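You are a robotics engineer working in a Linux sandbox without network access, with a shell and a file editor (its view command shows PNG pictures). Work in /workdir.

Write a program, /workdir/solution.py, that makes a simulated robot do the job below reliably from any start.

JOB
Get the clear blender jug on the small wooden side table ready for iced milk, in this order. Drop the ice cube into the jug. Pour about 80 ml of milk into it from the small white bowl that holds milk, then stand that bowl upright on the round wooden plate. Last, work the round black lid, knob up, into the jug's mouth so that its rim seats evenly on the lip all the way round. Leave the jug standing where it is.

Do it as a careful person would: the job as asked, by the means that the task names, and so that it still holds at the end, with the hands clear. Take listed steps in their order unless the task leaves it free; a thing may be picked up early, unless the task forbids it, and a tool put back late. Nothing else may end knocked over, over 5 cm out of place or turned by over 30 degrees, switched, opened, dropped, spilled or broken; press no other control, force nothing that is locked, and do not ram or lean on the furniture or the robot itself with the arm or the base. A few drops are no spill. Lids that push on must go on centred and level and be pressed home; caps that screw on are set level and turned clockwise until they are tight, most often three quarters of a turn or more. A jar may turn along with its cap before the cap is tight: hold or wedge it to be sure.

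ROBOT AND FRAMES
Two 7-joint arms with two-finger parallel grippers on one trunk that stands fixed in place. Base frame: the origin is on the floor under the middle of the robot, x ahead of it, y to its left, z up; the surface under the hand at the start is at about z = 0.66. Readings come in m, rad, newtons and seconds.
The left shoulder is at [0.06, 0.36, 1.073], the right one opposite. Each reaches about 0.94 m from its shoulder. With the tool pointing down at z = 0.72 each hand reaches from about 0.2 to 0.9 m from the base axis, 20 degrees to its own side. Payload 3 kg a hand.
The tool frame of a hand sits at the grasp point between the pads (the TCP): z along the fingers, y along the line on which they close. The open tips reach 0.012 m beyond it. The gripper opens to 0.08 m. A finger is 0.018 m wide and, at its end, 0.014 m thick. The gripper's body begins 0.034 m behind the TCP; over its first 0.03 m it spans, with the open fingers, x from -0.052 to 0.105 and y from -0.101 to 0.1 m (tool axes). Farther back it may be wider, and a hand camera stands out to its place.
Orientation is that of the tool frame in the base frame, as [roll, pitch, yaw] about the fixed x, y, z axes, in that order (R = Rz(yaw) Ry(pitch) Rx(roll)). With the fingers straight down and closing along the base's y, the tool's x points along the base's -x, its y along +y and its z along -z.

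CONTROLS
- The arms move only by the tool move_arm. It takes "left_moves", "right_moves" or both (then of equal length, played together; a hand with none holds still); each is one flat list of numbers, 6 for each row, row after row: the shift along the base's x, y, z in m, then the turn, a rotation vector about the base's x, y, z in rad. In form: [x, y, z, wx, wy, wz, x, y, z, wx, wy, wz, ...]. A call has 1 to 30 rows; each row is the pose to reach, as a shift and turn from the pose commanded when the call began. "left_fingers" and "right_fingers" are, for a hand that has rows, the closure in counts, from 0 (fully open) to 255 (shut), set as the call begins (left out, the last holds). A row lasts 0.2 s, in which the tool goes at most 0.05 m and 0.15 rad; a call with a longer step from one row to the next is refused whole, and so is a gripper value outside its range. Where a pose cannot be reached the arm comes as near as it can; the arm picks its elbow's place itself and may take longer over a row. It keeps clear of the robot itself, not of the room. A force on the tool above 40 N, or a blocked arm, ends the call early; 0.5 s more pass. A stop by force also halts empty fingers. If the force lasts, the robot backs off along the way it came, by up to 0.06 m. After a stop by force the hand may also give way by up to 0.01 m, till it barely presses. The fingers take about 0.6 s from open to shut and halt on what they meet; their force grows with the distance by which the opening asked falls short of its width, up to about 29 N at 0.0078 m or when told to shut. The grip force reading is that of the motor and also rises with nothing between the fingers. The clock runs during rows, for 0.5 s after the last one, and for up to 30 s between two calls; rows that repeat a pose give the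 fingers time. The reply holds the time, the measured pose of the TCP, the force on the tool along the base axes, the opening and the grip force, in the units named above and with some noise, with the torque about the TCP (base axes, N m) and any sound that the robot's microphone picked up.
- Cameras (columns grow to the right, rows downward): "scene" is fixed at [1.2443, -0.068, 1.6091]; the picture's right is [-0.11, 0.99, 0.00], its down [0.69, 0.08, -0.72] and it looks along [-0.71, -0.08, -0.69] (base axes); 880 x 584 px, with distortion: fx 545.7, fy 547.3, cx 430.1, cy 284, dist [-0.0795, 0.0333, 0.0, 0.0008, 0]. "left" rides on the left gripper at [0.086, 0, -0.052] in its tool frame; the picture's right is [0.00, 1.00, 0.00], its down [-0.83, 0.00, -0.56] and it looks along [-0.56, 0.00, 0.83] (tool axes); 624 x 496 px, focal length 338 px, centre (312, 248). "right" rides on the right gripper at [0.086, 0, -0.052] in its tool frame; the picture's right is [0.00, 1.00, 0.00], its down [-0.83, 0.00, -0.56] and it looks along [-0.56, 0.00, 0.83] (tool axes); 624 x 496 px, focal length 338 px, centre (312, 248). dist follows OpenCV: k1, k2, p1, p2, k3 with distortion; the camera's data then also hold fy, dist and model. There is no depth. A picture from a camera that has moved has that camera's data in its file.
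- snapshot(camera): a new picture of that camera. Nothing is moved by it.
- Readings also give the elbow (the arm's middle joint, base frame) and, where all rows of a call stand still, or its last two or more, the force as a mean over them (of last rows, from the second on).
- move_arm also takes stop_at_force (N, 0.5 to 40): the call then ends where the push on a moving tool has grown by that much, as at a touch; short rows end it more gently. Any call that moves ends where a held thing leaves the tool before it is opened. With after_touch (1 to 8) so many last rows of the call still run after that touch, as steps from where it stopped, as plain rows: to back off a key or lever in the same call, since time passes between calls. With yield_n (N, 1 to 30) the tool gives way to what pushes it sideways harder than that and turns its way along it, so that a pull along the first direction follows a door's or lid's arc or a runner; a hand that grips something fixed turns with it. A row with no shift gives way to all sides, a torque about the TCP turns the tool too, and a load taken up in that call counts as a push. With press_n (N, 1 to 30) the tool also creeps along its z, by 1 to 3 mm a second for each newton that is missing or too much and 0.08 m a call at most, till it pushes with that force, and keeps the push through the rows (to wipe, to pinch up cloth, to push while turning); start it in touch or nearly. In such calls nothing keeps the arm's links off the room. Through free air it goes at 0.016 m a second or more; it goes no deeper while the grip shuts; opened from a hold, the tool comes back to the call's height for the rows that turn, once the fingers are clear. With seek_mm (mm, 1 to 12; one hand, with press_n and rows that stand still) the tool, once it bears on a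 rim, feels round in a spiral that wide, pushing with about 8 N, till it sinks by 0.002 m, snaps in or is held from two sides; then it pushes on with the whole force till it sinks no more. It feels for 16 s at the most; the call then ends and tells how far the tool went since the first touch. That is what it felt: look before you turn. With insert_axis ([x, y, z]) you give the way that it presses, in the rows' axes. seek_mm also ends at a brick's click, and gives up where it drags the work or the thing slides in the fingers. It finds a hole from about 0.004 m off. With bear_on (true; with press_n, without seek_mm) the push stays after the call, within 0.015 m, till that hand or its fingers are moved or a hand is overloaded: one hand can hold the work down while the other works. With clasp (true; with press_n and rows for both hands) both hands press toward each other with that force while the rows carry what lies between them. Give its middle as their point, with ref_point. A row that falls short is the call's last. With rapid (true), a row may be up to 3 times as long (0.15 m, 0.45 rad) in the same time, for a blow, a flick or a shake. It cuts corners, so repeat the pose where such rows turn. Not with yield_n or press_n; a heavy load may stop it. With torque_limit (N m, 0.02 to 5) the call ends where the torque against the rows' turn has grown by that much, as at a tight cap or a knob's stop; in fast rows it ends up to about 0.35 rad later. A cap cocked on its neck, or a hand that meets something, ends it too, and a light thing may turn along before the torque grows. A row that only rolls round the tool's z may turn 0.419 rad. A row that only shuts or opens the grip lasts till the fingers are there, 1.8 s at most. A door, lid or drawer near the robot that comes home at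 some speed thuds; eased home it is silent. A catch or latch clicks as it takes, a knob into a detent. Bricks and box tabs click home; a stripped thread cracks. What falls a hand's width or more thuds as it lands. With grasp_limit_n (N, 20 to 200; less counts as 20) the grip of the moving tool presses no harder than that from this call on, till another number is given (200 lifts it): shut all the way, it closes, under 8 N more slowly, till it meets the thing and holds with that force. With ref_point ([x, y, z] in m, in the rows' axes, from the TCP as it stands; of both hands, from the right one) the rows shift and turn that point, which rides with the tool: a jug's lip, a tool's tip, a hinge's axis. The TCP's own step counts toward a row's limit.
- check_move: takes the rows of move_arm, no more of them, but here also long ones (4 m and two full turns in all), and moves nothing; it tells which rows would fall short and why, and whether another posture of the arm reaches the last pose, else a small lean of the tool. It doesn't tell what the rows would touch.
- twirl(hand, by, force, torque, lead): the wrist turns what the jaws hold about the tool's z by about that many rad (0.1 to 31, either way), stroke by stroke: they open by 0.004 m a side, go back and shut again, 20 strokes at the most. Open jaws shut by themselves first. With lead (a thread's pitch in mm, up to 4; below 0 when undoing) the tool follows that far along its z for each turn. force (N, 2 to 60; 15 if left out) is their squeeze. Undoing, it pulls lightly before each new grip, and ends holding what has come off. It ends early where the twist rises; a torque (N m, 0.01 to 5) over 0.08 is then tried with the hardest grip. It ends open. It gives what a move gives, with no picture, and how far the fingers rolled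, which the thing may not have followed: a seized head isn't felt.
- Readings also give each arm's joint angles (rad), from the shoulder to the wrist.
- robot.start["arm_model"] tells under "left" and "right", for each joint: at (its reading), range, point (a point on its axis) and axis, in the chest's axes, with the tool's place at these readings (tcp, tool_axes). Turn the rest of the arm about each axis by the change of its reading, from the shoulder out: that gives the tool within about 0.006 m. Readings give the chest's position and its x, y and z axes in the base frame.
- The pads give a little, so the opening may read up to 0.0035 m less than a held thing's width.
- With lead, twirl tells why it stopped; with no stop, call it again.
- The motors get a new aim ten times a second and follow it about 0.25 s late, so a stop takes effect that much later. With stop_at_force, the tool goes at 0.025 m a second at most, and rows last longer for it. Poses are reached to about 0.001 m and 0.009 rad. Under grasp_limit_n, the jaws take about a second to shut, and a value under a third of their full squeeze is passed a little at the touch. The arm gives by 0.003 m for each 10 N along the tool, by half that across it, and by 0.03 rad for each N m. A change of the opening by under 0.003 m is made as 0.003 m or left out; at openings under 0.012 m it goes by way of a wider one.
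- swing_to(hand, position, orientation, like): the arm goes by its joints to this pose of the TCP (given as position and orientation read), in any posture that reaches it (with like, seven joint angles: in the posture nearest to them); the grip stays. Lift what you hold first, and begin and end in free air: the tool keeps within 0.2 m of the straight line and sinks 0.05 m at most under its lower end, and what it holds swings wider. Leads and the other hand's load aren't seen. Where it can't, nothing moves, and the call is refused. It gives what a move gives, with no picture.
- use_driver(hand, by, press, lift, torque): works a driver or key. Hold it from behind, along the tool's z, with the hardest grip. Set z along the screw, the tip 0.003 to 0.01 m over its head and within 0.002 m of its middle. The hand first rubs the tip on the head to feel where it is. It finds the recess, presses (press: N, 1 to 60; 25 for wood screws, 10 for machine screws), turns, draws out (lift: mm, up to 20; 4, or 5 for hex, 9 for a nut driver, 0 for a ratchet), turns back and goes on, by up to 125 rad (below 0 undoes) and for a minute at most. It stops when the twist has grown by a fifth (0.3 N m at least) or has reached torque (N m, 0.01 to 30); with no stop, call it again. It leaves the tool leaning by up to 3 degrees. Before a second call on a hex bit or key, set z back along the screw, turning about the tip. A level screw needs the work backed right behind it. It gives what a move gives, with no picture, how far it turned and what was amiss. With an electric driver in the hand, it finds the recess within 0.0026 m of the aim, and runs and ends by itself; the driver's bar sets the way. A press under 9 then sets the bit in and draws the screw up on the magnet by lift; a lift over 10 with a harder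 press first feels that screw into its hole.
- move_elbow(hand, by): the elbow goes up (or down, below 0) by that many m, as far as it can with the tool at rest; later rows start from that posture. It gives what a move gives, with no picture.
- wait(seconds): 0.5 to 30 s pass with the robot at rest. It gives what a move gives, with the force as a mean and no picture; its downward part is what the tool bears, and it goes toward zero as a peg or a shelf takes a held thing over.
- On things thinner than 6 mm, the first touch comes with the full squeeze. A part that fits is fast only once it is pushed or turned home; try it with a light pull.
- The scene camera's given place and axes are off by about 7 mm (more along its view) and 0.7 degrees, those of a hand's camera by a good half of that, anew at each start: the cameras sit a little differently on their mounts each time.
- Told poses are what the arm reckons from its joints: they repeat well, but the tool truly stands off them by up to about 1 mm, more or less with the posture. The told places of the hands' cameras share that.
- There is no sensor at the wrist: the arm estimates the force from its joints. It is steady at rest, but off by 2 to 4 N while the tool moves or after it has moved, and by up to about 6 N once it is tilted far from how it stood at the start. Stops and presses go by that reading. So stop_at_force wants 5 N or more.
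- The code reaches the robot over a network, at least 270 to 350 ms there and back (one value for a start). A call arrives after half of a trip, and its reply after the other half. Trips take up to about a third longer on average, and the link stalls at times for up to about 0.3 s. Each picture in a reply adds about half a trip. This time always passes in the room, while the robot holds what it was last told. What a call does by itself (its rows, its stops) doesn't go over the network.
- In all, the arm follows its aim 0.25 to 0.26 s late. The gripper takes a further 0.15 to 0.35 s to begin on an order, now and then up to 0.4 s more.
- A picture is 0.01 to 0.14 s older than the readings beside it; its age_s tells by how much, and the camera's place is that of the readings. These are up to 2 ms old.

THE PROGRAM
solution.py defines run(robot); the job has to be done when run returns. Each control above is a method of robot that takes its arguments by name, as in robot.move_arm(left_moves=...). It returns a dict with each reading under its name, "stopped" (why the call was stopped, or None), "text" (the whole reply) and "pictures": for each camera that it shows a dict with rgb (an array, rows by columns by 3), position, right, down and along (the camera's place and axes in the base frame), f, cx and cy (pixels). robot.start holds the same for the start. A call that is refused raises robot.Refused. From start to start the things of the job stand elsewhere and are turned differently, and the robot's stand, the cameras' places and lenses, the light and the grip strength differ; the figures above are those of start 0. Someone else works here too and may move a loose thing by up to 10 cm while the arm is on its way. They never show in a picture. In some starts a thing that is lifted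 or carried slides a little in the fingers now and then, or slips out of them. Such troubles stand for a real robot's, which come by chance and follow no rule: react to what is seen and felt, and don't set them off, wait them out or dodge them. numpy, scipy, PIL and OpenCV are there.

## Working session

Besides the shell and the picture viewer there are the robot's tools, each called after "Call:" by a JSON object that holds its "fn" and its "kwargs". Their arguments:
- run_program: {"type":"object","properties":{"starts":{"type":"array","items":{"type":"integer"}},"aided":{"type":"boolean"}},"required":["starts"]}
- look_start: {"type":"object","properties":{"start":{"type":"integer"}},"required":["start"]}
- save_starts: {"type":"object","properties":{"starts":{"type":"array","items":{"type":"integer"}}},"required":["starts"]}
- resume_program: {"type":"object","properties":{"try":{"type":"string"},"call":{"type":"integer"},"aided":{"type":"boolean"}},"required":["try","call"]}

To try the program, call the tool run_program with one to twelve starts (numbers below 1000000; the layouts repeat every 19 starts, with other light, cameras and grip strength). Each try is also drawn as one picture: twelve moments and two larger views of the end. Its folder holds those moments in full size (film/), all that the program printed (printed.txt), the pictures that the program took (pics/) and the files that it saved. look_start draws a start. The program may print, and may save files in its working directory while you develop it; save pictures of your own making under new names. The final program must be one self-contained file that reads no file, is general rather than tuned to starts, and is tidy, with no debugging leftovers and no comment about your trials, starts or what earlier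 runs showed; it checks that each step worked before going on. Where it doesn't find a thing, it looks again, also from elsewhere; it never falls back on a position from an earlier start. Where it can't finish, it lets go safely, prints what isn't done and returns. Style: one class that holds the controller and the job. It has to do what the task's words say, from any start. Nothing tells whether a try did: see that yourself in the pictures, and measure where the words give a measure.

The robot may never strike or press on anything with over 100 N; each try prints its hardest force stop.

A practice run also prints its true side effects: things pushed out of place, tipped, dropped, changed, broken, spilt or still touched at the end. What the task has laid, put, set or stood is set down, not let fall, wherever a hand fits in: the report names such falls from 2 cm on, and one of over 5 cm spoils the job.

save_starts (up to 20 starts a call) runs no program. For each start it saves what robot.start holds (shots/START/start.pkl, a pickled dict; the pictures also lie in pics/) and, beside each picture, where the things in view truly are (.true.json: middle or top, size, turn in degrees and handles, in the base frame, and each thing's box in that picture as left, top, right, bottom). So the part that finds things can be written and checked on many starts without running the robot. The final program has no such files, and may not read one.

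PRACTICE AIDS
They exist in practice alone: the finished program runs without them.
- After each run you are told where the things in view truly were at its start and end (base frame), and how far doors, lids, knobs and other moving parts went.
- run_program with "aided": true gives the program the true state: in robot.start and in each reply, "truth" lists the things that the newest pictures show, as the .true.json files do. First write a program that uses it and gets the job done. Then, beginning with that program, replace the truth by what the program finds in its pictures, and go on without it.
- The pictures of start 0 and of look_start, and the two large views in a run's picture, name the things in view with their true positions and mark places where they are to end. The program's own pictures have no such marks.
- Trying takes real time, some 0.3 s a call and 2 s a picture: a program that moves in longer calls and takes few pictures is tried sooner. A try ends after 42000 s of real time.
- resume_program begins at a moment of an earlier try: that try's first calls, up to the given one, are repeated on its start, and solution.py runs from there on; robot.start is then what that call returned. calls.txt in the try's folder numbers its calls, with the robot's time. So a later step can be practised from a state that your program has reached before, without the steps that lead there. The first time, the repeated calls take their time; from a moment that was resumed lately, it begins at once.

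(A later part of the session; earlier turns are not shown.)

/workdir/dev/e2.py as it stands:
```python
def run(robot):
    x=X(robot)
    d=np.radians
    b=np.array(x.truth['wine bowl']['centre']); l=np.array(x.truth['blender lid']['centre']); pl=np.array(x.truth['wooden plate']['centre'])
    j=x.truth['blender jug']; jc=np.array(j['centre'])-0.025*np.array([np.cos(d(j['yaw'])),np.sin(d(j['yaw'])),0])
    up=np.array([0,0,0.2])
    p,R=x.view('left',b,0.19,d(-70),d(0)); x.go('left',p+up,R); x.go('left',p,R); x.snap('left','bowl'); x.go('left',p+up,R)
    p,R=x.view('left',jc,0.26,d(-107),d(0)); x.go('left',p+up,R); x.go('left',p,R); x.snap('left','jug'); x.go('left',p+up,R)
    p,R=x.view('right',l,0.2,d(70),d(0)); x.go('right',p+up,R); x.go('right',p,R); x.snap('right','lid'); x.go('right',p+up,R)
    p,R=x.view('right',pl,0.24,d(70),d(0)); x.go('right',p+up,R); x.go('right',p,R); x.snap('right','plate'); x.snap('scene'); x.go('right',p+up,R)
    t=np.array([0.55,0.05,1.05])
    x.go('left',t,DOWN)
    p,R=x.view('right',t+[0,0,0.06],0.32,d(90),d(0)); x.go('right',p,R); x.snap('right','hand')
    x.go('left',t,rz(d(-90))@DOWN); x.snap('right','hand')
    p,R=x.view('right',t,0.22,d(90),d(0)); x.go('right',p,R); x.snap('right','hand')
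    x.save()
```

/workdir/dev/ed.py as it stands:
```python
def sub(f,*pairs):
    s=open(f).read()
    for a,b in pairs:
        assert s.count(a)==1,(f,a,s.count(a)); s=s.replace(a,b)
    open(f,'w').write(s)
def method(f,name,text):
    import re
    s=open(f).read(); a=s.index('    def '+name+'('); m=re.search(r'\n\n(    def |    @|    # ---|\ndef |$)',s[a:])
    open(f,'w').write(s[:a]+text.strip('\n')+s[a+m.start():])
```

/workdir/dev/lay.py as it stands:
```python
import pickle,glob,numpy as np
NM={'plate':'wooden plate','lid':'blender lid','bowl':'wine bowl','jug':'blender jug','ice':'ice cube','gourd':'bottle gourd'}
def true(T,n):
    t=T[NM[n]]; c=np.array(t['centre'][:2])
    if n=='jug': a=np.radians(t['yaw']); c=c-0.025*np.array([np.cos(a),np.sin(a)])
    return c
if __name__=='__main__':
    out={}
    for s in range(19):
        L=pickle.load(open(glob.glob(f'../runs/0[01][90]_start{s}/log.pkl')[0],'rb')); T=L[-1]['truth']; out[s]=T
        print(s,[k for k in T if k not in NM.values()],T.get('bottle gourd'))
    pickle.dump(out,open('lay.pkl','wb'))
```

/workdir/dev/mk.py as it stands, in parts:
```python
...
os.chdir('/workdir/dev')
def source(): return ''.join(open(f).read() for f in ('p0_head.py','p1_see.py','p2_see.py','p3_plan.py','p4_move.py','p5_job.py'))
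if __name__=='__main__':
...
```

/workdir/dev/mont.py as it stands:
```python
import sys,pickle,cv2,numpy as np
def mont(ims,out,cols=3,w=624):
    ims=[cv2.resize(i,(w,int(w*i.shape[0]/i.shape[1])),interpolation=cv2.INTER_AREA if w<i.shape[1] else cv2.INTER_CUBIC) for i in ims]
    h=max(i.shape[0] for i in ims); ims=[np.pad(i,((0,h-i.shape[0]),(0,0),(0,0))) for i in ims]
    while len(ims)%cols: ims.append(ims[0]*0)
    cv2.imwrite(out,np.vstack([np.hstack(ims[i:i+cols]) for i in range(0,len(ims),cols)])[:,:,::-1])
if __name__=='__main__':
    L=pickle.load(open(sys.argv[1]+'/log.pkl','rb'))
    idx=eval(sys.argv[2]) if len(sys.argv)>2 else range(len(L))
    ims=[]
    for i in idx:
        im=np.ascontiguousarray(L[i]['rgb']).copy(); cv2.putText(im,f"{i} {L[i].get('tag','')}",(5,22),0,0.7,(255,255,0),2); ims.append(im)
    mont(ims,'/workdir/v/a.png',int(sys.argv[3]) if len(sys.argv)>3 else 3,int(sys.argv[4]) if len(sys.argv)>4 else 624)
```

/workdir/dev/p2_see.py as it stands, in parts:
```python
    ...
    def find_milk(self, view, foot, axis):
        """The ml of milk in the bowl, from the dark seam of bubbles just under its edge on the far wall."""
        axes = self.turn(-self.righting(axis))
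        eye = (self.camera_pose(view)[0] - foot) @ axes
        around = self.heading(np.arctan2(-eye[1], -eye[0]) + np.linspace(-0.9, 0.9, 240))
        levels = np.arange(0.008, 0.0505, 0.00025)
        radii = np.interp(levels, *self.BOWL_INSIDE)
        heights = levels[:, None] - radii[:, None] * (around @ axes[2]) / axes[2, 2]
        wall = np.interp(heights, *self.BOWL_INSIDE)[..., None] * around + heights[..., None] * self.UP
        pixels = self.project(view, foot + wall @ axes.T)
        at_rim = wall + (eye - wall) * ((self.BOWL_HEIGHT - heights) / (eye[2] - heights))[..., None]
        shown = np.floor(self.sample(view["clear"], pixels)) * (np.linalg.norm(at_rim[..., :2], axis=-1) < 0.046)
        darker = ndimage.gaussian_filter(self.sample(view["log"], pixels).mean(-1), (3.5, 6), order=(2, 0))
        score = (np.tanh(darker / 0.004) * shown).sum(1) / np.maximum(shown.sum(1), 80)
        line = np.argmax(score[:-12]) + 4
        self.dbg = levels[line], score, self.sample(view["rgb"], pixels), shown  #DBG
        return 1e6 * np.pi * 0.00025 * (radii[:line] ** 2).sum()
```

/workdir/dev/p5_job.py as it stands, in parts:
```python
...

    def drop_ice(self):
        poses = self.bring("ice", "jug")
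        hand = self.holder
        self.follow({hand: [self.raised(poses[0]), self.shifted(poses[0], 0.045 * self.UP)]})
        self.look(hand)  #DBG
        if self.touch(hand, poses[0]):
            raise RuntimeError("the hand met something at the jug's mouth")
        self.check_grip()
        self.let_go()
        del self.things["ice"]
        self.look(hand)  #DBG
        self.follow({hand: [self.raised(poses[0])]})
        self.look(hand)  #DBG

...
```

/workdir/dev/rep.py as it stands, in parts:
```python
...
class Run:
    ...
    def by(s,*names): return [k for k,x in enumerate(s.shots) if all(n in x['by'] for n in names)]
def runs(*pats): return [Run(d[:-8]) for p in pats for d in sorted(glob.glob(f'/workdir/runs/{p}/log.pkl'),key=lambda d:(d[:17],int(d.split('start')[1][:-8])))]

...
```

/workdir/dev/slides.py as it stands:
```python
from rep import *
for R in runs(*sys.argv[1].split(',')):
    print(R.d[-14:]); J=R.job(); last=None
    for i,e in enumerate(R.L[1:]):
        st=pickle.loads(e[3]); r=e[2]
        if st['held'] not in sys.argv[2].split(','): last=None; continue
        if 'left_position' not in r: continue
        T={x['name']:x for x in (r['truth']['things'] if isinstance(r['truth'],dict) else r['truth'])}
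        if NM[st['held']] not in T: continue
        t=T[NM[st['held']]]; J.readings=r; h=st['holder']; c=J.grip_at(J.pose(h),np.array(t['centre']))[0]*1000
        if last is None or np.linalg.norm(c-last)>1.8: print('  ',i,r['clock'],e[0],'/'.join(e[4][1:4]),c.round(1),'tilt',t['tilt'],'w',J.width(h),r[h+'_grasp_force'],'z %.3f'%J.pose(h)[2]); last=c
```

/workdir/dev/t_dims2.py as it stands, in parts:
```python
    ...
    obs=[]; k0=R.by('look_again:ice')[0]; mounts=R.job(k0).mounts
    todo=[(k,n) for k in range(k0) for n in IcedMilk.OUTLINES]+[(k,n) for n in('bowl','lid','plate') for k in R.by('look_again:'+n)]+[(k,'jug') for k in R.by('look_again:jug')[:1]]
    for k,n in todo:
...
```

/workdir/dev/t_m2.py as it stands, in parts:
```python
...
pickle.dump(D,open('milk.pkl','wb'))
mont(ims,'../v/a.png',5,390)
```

View /workdir/v/a.png

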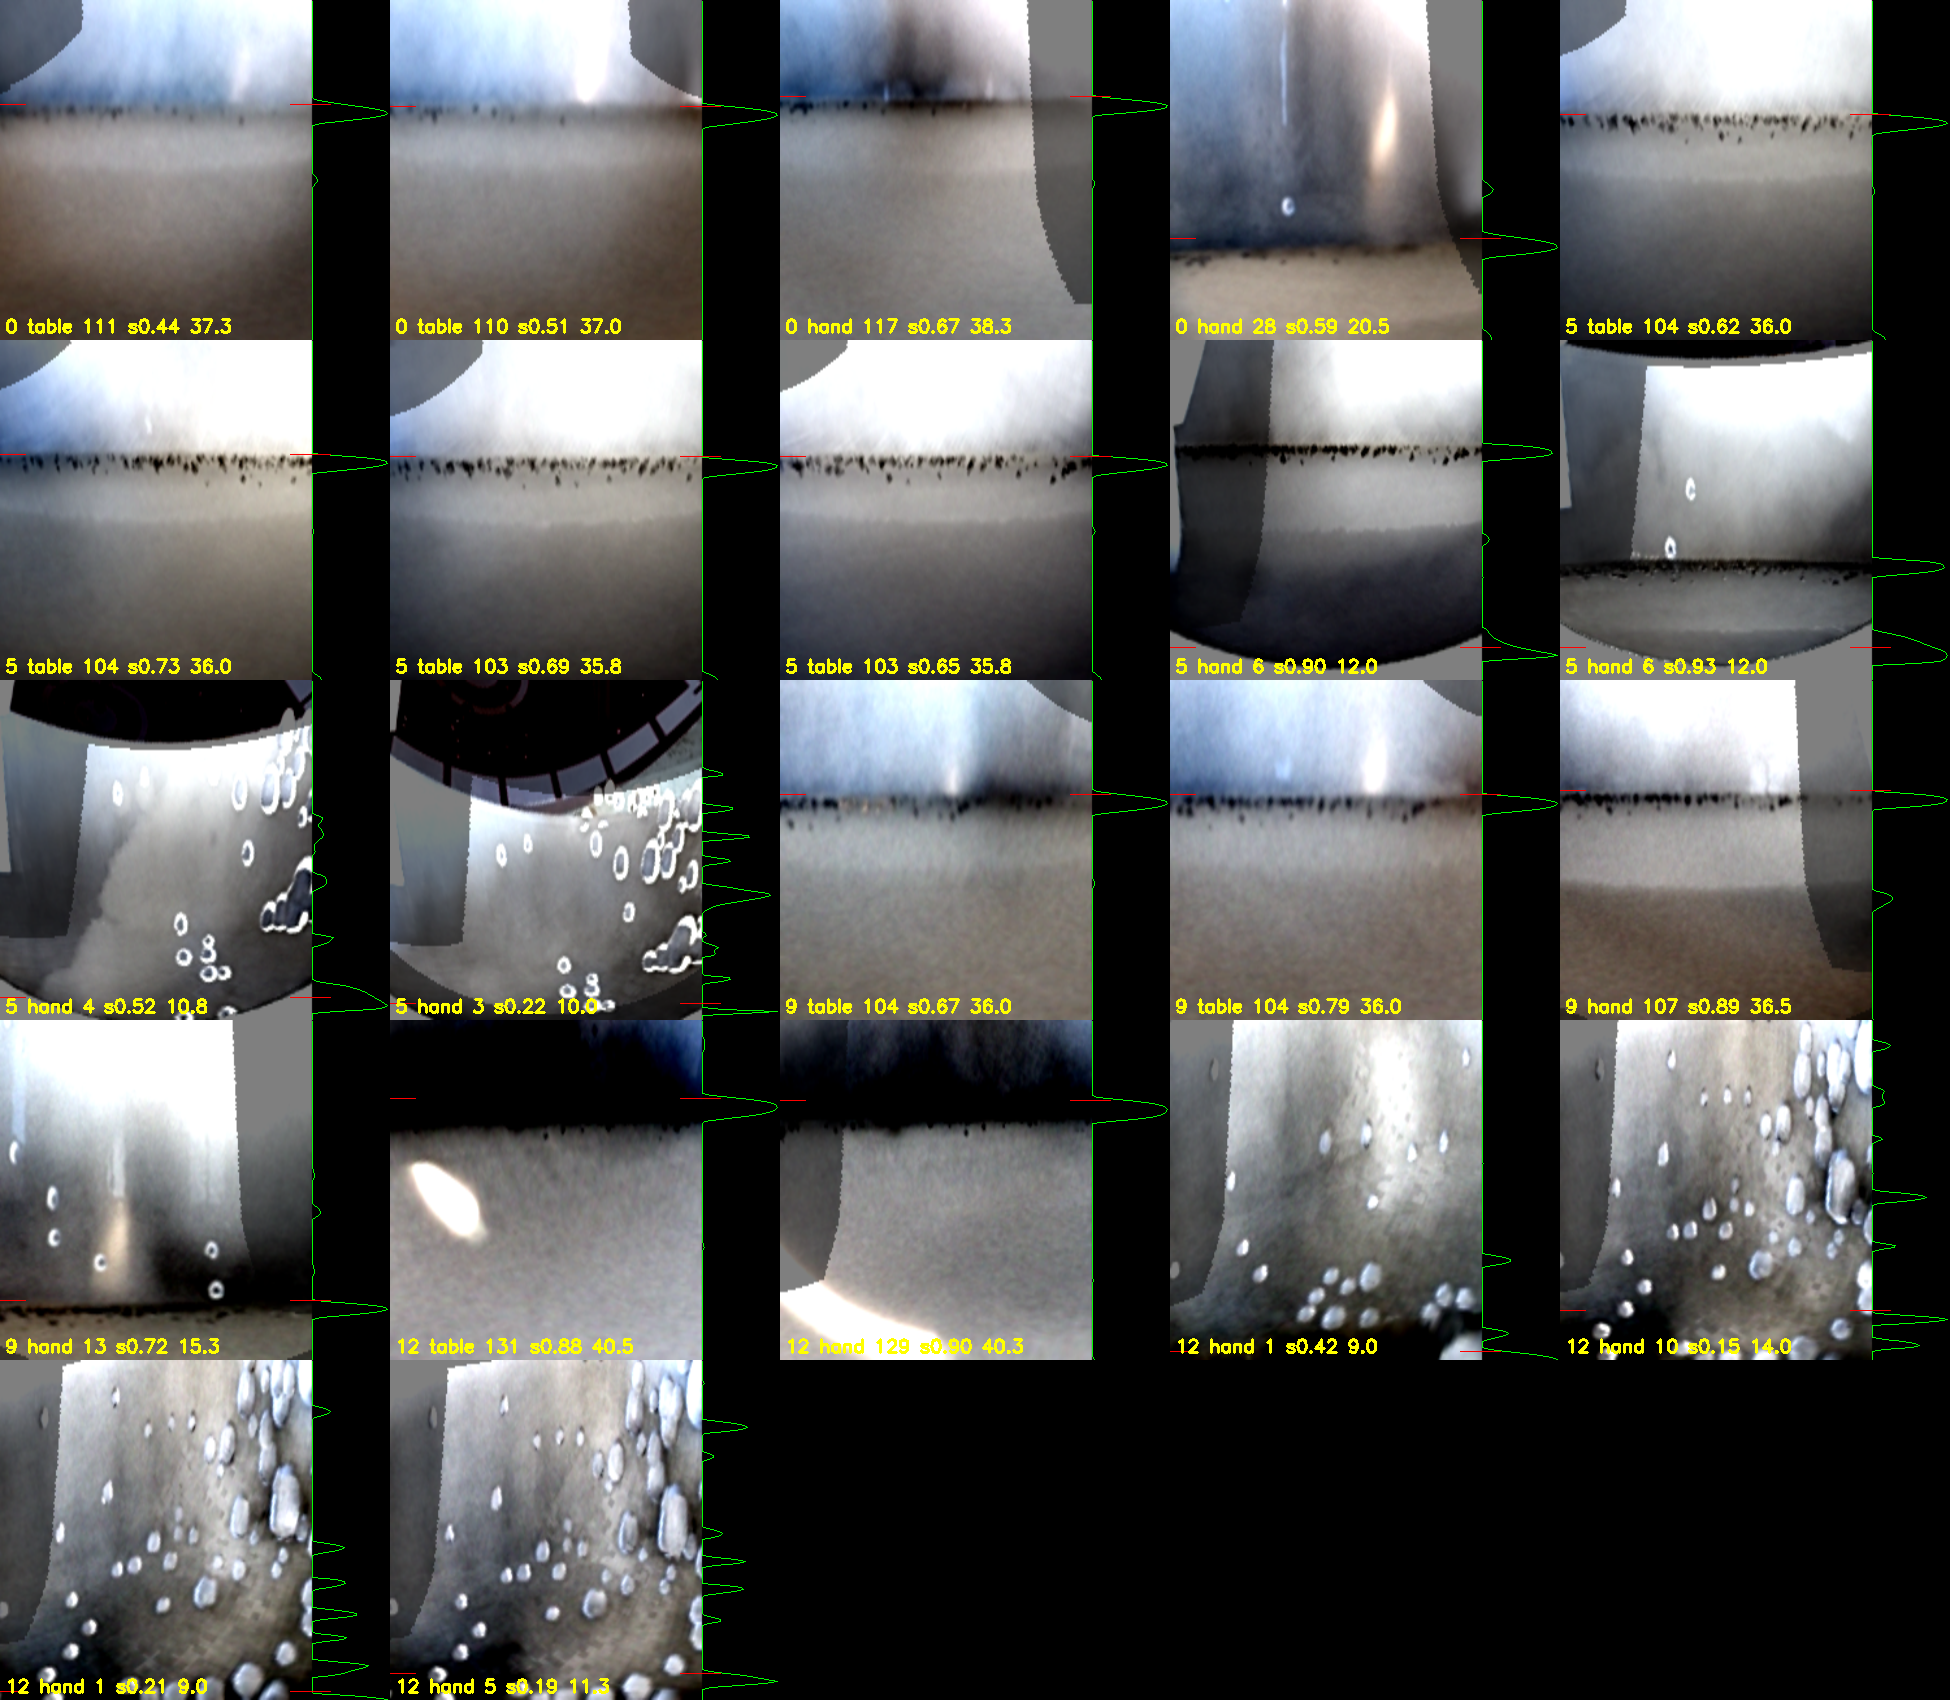

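```bash
cd /workdir/dev && python3 - <<'E'
from ed import *
sub('p2_see.py',('''< 0.046)
''','''< 0.046)
        shown = cv2.erode(shown, np.ones((17, 9)))
'''))
from rep import *
ims=[]
for R in runs('014*','015*'):
    ks=[k for k in R.by('drop_ice') if R.shots[k]['by'][1]=='drop_ice']
    kb=[k for k in R.by('drop_ice','look_again:jug')]
    for k in kb[-1:]+ks: ims.append(cv2.imread(R.shots[k]['f'])[:,:,::-1])
    for e in R.L[1:]:
        t=e[2].get('text','')
        for l in t.splitlines():
            if 'sound' in l.lower() or 'hear' in l.lower(): print(R.d[-12:],e[4][1:4],l[:150], [k for k in e[2] if 'sound' in k or 'hear' in k])
mont(ims,'../v/a.png',4,480)
E
```

```text
Traceback (most recent call last):
  File "<stdin>", line 15, in <module>
IndexError: tuple index out of range
```

View /workdir/v/a.png

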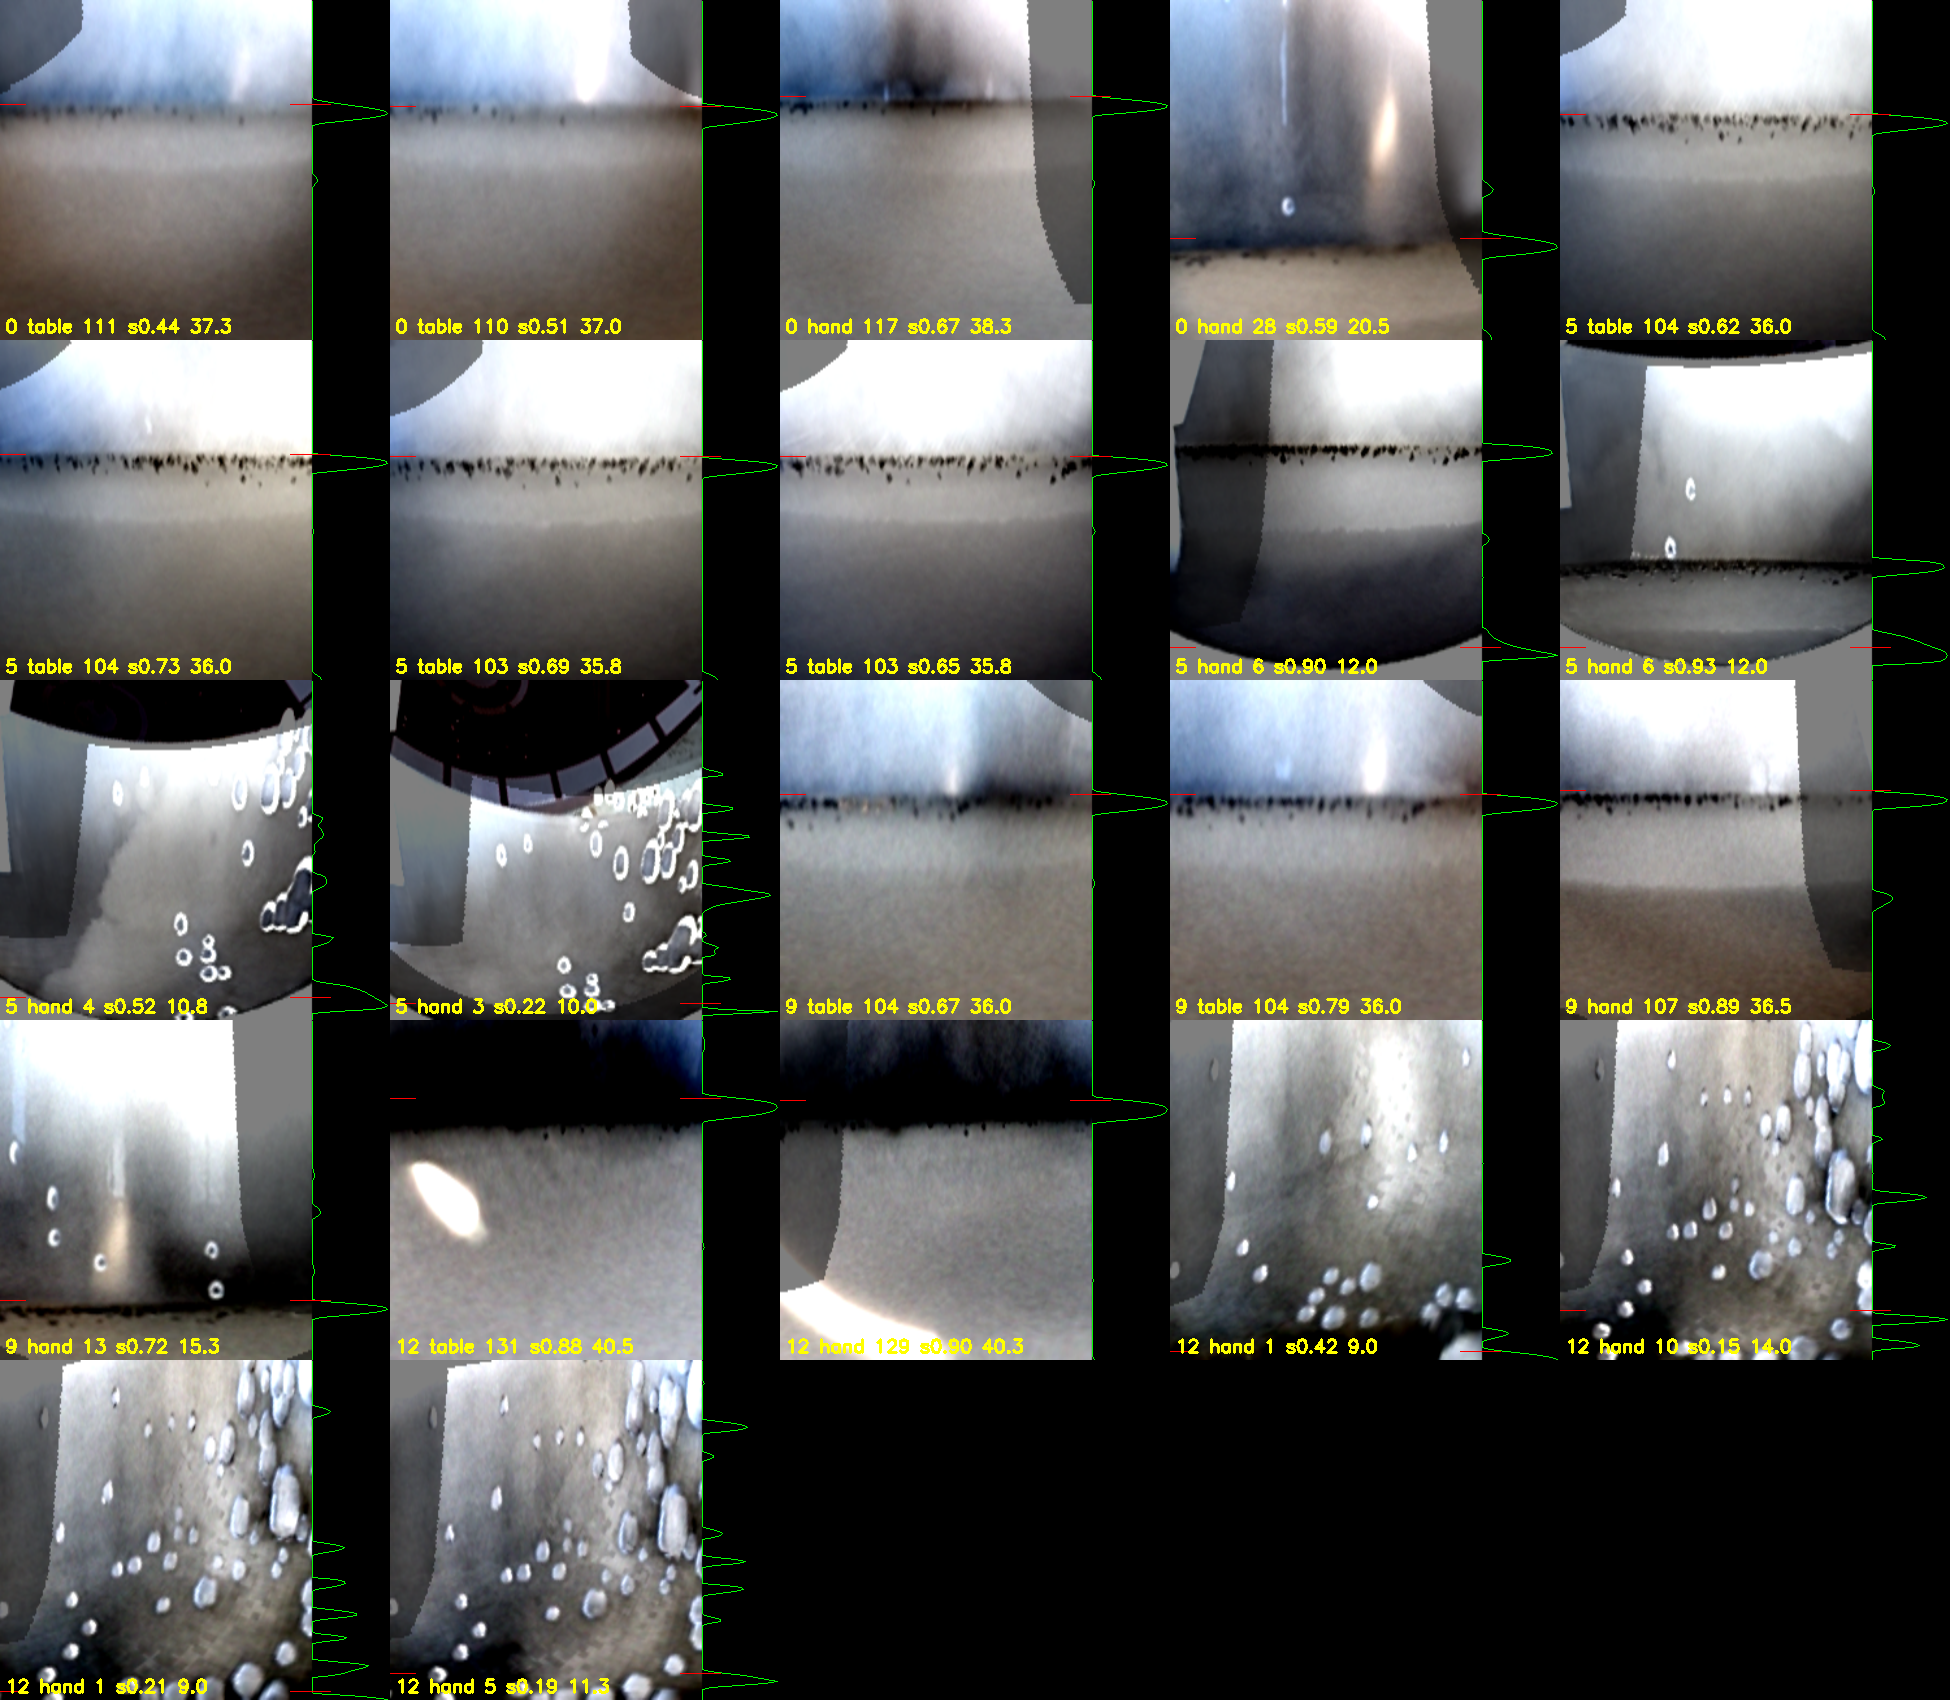

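```bash
cd /workdir/dev && rm ../v/a.png; python3 - <<'E'
from rep import *
ims=[]
for R in runs('015*'):
    ks=[k for k in R.by('drop_ice') if R.shots[k]['by'][1]=='drop_ice']
    kb=[k for k in R.by('drop_ice','look_again:jug')]
    for k in kb[-1:]+ks: ims.append(cv2.imread(R.shots[k]['f'])[:,:,::-1])
    for e in R.L[1:]:
        t=e[2].get('text','')
        for l in t.splitlines():
            if 'sound' in l.lower() or 'hear' in l.lower(): print(R.d[-12:],e[4][1:4],l[:150], {k:e[2][k] for k in e[2] if 'sound' in k or 'hear' in k})
mont(ims,'../v/a.png',4,400)
E
```

```text
s/015_start0 ['set_fingers', 'let_go:ice', 'drop_ice'] heard: thud {'heard': 'thud'}
s/015_start5 ['follow', 'bring:bowl', 'put:bowl'] heard: thud {'heard': 'thud'}
s/015_start9 ['set_fingers', 'let_go:ice', 'drop_ice'] heard: thud {'heard': 'thud'}
/015_start12 ['set_fingers', 'let_go:ice', 'drop_ice'] heard: thud {'heard': 'thud'}
/015_start12 ['follow', 'bring:bowl', 'put:bowl'] heard: thud {'heard': 'thud'}
```

View /workdir/v/a.png

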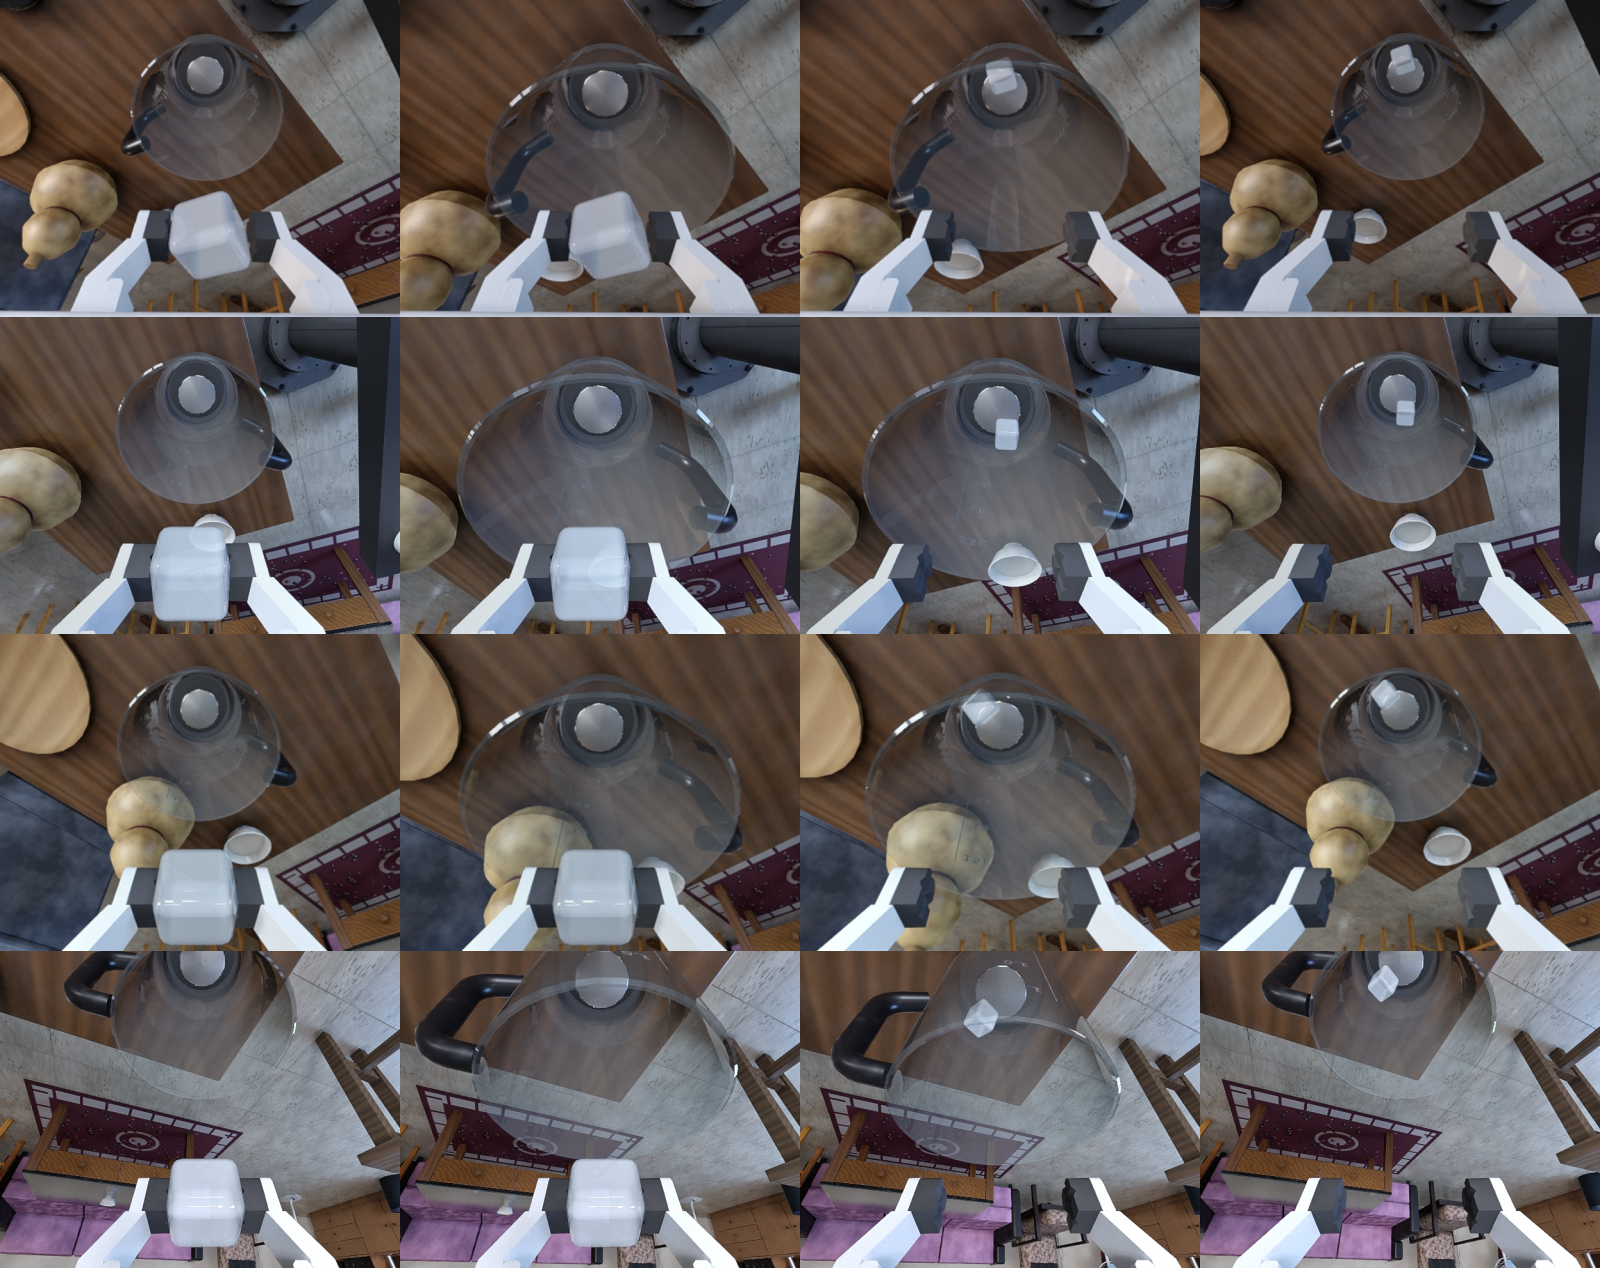

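```bash
cd /workdir/dev && rm ../v/a.png; python3 - <<'E'
from rep import *
LAY=pickle.load(open('lay.pkl','rb'))
for n,t in LAY[0].items(): print(n,{k:v for k,v in t.items() if k not in('name','box')})
ims=[]
for R in runs('014*start1'):
    for x in R.shots[-8:]: ims.append(cv2.imread(x['f'])[:,:,::-1])
    for e in R.L[-14:]:
        r=e[2]
        if 'left_position' in r: print(e[0],{k:v for k,v in e[1].items() if 'moves' not in k},[(r[h+'_position'],r[h+'_contact_force'],r[h+'_width']) for h in('left','right') if h+'_moves' in e[1]],r['stopped'],r.get('heard'))
mont(ims,'../v/a.png',4,450)
E
```

```text
ice cube {'centre': [0.576, -0.34, 0.674], 'size': [0.03, 0.03, 0.028], 'yaw': 16.0, 'tilt': 0, 'foot_top_z': [0.66, 0.688]}
blender jug {'centre': [0.41, -0.051, 0.763], 'size': [0.19, 0.136, 0.205], 'yaw': -17.0, 'tilt': 0, 'foot_top_z': [0.66, 0.865], 'handles': [[0.489, -0.076, 0.787]]}
wine bowl {'centre': [0.709, 0.147, 0.687], 'size': [0.104, 0.104, 0.053], 'yaw': -43.0, 'tilt': 0, 'foot_top_z': [0.66, 0.713]}
wooden plate {'centre': [0.735, -0.315, 0.669], 'size': [0.22, 0.22, 0.018], 'yaw': -10.0, 'tilt': 0, 'foot_top_z': [0.66, 0.678]}
blender lid {'centre': [0.465, -0.352, 0.679], 'size': [0.148, 0.144, 0.039], 'yaw': 86.0, 'tilt': 0, 'foot_top_z': [0.66, 0.699], 'handles': [[0.465, -0.352, 0.693]]}
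bottle gourd {'centre': [0.75, -0.064, 0.765], 'size': [0.17, 0.17, 0.21], 'yaw': 90.0, 'tilt': 0, 'foot_top_z': [0.66, 0.87]}
move_arm {} [([0.4017, -0.3341, 0.7179], [-0.6, 0.2, -1.2], 0.0509)] None None
move_arm {} [([0.4813, 0.0012, 0.9911], [-0.1, -1.6, 0.1], 0.0509)] None None
move_arm {} [([0.4807, -0.0003, 0.915], [-0.5, 1.3, 0.7], 0.0509)] None None
move_arm {'stop_at_force': 8} [([0.4796, -0.0003, 0.8985], [0.2, -0.7, 3.2], 0.0509)] stopped in row 22 (right hand): the force on the tool changed by as much as was asked; the commanded pose now lies on the row's line, as far along as the tool got None
move_arm {'press_n': 30, 'insert_axis': [0, 0, -1]} [([0.4812, 0.0008, 0.8962], [-2.4, -5.9, 29.1], 0.0509)] None None
move_arm {} [([0.4803, 0.0001, 0.896], [1.2, -0.3, 8.6], 0.0509)] None None
move_arm {'right_fingers': 0} [([0.4804, -0.0002, 0.8959], [-0.3, 1.4, 0.5], 0.0802)] None None
move_arm {} [([0.4788, 0.0, 0.9412], [0.2, 0.3, -1.1], 0.0802)] None None
move_arm {} [([0.4339, -0.5407, 1.1981], [0.4, 1.8, -0.5], 0.0802)] None None
```

View /workdir/v/a.png

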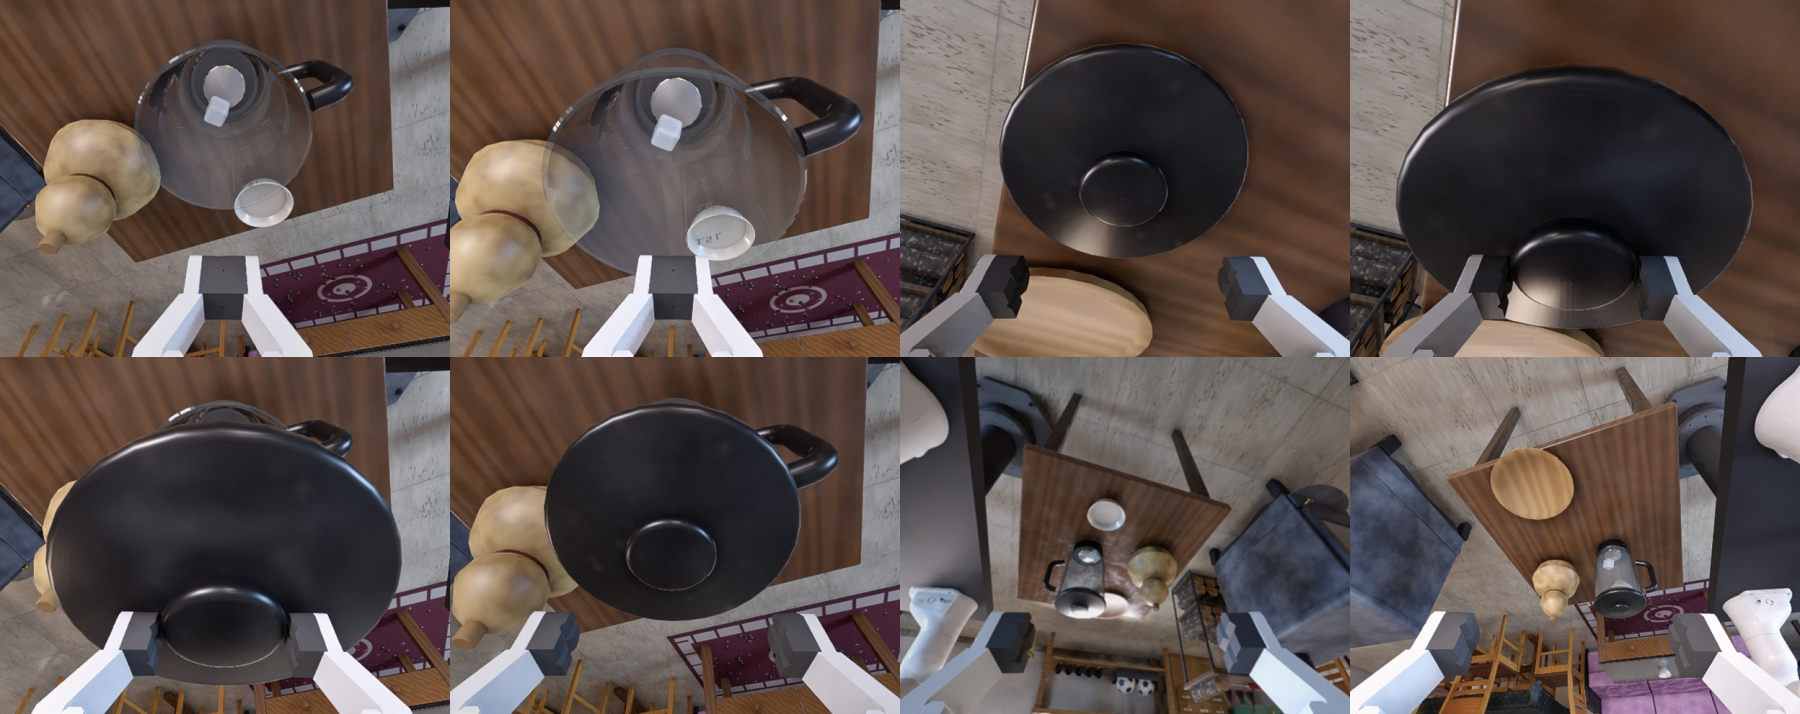

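```bash
cd /workdir/dev && cat e6.py | head -50; cat ../runs/006_start0/printed.txt | head -40; python3 slides.py "015*" ice
```

```text
def run(robot):
    x=X(robot)
    try: body(x,robot)
    finally: x.save()
def body(x,robot):
    d=np.radians
    def both(L,Rr):
        a={}; n=1; D={}
        for h,(p,R) in (('left',L),('right',Rr)):
            p0,R0=x.pose(h); D[h]=np.r_[p-p0,Rot.from_matrix(R@R0.T).as_rotvec()]
            n=max(n,int(np.ceil(max(np.linalg.norm(D[h][:3])/0.045,np.linalg.norm(D[h][3:])/0.14))))
        rep=x.note(robot.move_arm(**{h+'_moves':[float(v) for k in range(1,n+1) for v in D[h]*k/n] for h in D}))
        e=[np.linalg.norm(x.pose(h)[0]-p) for h,(p,R) in (('left',L),('right',Rr))]
        if rep['stopped'] or max(e)>0.004: print(rep['stopped'],e)
    for k,(t,dist,az,el) in enumerate([((0.55,0.22),0.6,0,90),((0.6,0.05),0.5,-75,60),((0.5,0.2),0.42,50,100)]):
        both(x.view('left',[t[0],t[1],0.66],dist,d(az),d(el)),x.view('right',[t[0],-t[1],0.66],dist,d(-az),d(el)))
        x.snap('left','s%d'%k); x.snap('right','s%d'%k)
    b=np.array(x.truth['wine bowl']['centre']); b[2]=0.713
    h='left' if b[1]>-0.1 else 'right'; o='right' if h=='left' else 'left'; s=1 if o=='left' else -1
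    P={o:x.view(o,[0.55,0,0.66],0.75,-s*d(70),d(48)),h:x.view(h,b,0.28,0,d(75))}
    both(P['left'],P['right']); x.snap(h,'bowl'); x.snap(o,'park'); x.snap('scene')
uns/015_start0
   32 101.3 move_arm follow/pick:ice/bring:ice [-1.   0.6  3.4] tilt 1 w 0.0387 29.0 z 0.797
uns/015_start5
   32 100.7 move_arm follow/pick:ice/bring:ice [-1.2  0.6  4.1] tilt 0 w 0.03 24.3 z 0.794
uns/015_start9
   31 97.9 move_arm follow/pick:ice/bring:ice [-1.   0.4  3.4] tilt 0 w 0.0299 21.9 z 0.797
ns/015_start12
   31 95.5 move_arm follow/pick:ice/bring:ice [0.8 0.5 3.8] tilt 1 w 0.0301 26.1 z 0.798
```

```bash
cd /workdir/dev && grep -l "blender lid" e*.py; grep -n "lid" e2.py e3.py | head -20; for d in 002 003; do echo $d; head -c 2500 ../runs/${d}_start0/printed.txt; done
```

```text
e1.py
e2.py
e7.py
e7b.py
e2.py:4:    b=np.array(x.truth['wine bowl']['centre']); l=np.array(x.truth['blender lid']['centre']); pl=np.array(x.truth['wooden plate']['centre'])
e2.py:9:    p,R=x.view('right',l,0.2,d(70),d(0)); x.go('right',p+up,R); x.go('right',p,R); x.snap('right','lid'); x.go('right',p+up,R)
002
[{'name': 'ice cube', 'centre': [0.576, -0.34, 0.674], 'size': [0.03, 0.03, 0.028], 'yaw': 16.0, 'tilt': 0, 'foot_top_z': [0.66, 0.688]}, {'name': 'blender jug', 'centre': [0.41, -0.051, 0.763], 'size': [0.19, 0.136, 0.205], 'yaw': -17.0, 'tilt': 0, 'foot_top_z': [0.66, 0.865], 'handles': [[0.489, -0.076, 0.787]]}, {'name': 'wine bowl', 'centre': [0.709, 0.147, 0.687], 'size': [0.104, 0.104, 0.053], 'yaw': -43.0, 'tilt': 0, 'foot_top_z': [0.66, 0.713]}, {'name': 'wooden plate', 'centre': [0.735, -0.315, 0.669], 'size': [0.22, 0.22, 0.018], 'yaw': -10.0, 'tilt': 0, 'foot_top_z': [0.66, 0.678]}, {'name': 'blender lid', 'centre': [0.465, -0.352, 0.679], 'size': [0.148, 0.144, 0.039], 'yaw': 86.0, 'tilt':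 0, 'foot_top_z': [0.66, 0.699], 'handles': [[0.465, -0.352, 0.693]]}]
go left [0.723 0.147 0.85 ] err [0.     0.     0.0008] [-0.005  0.001 -0.003] F [0.1, -2.1, 0.7] q [0.243, 1.037, 0.061, 0.974, 0.068, 1.539, 0.265] t 2.5
clock: 2.5
left_position: [0.7227, 0.147, 0.8513]
left_orientation: [-3.136, -0.424, 3.136]
left_contact_force: [0.1, -2.1, 0.7]
left_ft_torque: [0.23, 0.08, 0.11]
left_width: 0.08
left_grasp_force: 0.0
left_joint angles: [0.243, 1.037, 0.061, 0.974, 0.068, 1.539, 0.265]
left_elbow: [0.3628, 0.2801, 1.1628]
right_position: [0.4838, -0.3632, 1.2056]
right_orientation: [3.141, 0.002, -3.141]
right_contact_force: [-2.6, 1.7, -0.5]
right_ft_torque: [-0.21, -0.31, 0.03]
right_width: 0.08
right_grasp_force: 0.1
right_joint angles: [0.024, -0.428, -0.026, 2.164, -0.01, 1.403, 0.002]
right_elbow: [0.0039, -0.363, 1.3951]
left joints allow a turn about the tool's z of: [4.189, -1.92]
chest position: [-0.0004, -0.0003, 1.073]
chest axes: [[1.0, 0.0, 0.0003], [0.0, 1.0, 0.0002], [-0.0003, -0.0002, 1.0]] dict_keys(['stopped', 'text', 'clock', 'left_position', 'left_orientation', 'left_contact_force', 'left_ft_torque', 'left_width', 'left_grasp_force', 'left_joint angles', 'left_elbow', 'right_position', 'right_orientation', 'right_contact_force', 'right_ft_torque', 'right_width', 'right_grasp_force', 'right_joint angles', 'right_elbow', "left joints allow a turn about the tool's z of", 'chest position', 'chest axes', 'truth', 'pictures']) [] 2.594717264175415
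taken dict_keys(['stopped', 'text', 'taken', 'truth', 'pictures']) 0.8988990783691406
go left [0.728 0.147 0.756] err [ 0.0003  0.0002 -0.0006] [ 0.005 -0.002  0.004] F [1.8, -1.2, 0.9] q [0.269, 1.054, 0.037, 1.204, 0.038, 1.121, 0.274] t 4.7
go left [0.691 0.147 0.774] err [-0.0004 -0.0001  0.003
go left [0.675 0.24  0.929] err [0.0002 0.0002 0.0011] [-0.003 -0.001 -0.002] F [-0.3, -0.2, 3.7] q [-0.045, 0.387, 0.075, 2.059, 1.384, 0.878, -2.269] t 3.1
go left [0.675 0.24  0.729] err [-0.0002 -0.0001 -0.0007] [-0.003  0.001  0.   ] F [-1.9, -0.3, 2.7] q [-0.073, 0.853, 0.112, 1.854, 1.56, 0.817, -2.604] t 5.2
go left [0.675 0.24  0.929] err [ 0.      0.0002 -0.0011] [0.002 0.005 0.002] F [-0.6, 0.2, 1.0] q [-0.038, 0.387, 0.068, 2.061, 1.384, 0.873, -2.264] t 7.7
go left [0.435 0.118 1.005] err [-0.0003  0.0001  0.0006] [ 0.    -0.01   0.004] F [-0.5, -0.8, 1.0] q [0.066, -0.131, 0.187, 2.52, 1.133, 1.182, -2.328] t 10.2
go left [0.435 0.118 0.805] err [ 0.0006 -0.0003  0.0001] [-0.004  0.    -0.004] F [-1.2, 0.1, 2.5] q [0.084, 0.422, 0.202, 2.419, 1.302, 0.942, -2.756] t 12.2
go left [0.435 0.118 1.005] err [-0.0004  0.     -0.0001] [0.006 0.009 0.003] F [-1.2, -1.1, 1.2] q [0.058, -0.122, 0.192, 2.513, 1.124, 1.19, -2.311] t 14.6
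go right [ 0.428 -0.454  0.921] err [ 0.0002 -0.0005  0.0002] [ 0.006 -0.001  0.   ] F [-0.5, 0.6, 0.8] q [0.895, -0.614, -1.566, 2.691, 0.468, 0.791, -2.187] t 18.1
go right [ 0.428 -0.454  0.721] err [-0.0002  0.0009 -0.0002] [-0.006  0.003  0.001] F [-0.3, 1.5, 0.8] q [1.513, -0.991, -2.307, 2.513, 0.304, 0.44, -2.407] t 20.3
go right [ 0.428 -0.454  0.921] err [ 0.0001 -0.0001  0.0007] [-0.    -0.002 -0.001] F [-0.6, 1.7, 0.2] q [0.89, -0.613, -1.559, 2.693, 0.469, 0.787, -2.187] t 23.7
go right [ 0.684 -0.455  0.911] err [-0.0005 -0.0022 -0.0004] [-0.001 -0.003 -0.003] F [-0.2, 2.1, 0.7] q [1.88, -0.88, -2.11, 1.93, 0.363, 0.768, -1.913] t 26.8
go right [ 0.684 -0.455  0.711] err [ 0.0002  0.0016 -0.0003] [0.001 0.006 0.003] F [-1.1, 1.8, -0.4] q [2.068, -1.264, -2.33, 1.728, 0.264, 0.641, -2.082] t 29.4
go right [ 0.684 -0.455  0.911] err [0.0006 0.0004 0.0007] [-0.002 -0.    -0.001] F [0.6, 2.8, 0.2] q [1.883, -0.876, -2.108, 1.932, 0.363, 0.764, -1.908] t 32.6
go left [0.55 0.05 1.05] err [ 0.0002 -0.0001 -0.0001] [-0.004  0.003 -0.002] F [-0.7, -0.4, 1.6] q [0.005, 0.138, 0.579, 1.977, -0.08, 1.052, 0.618] t 36.7
go right [ 0.55  -0.179  1.152] err [-0.0002 -0.0004  0.0004] [-0.004  0.002 -0.002] F [1.4, 1.0, 0.4] q [1.417, -0.55, -1.166, 2.269, 0.557, 0.906, -1.634] t 39.5
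go left [0.55 0.05 1.05] err [ 0.0003 -0.0001  0.0002] [-0.003 -0.006 -0.005] F [-0.1, -1.2, 1.5] q [-0.075, 0.14, 0.663, 1.984, -0.099, 1.042, -0.944] t 43.6
go right [ 0.55  -0.079  1.092] err [-0.0005  0.0001 -0.0003] [-0.001  0.002 -0.   
```

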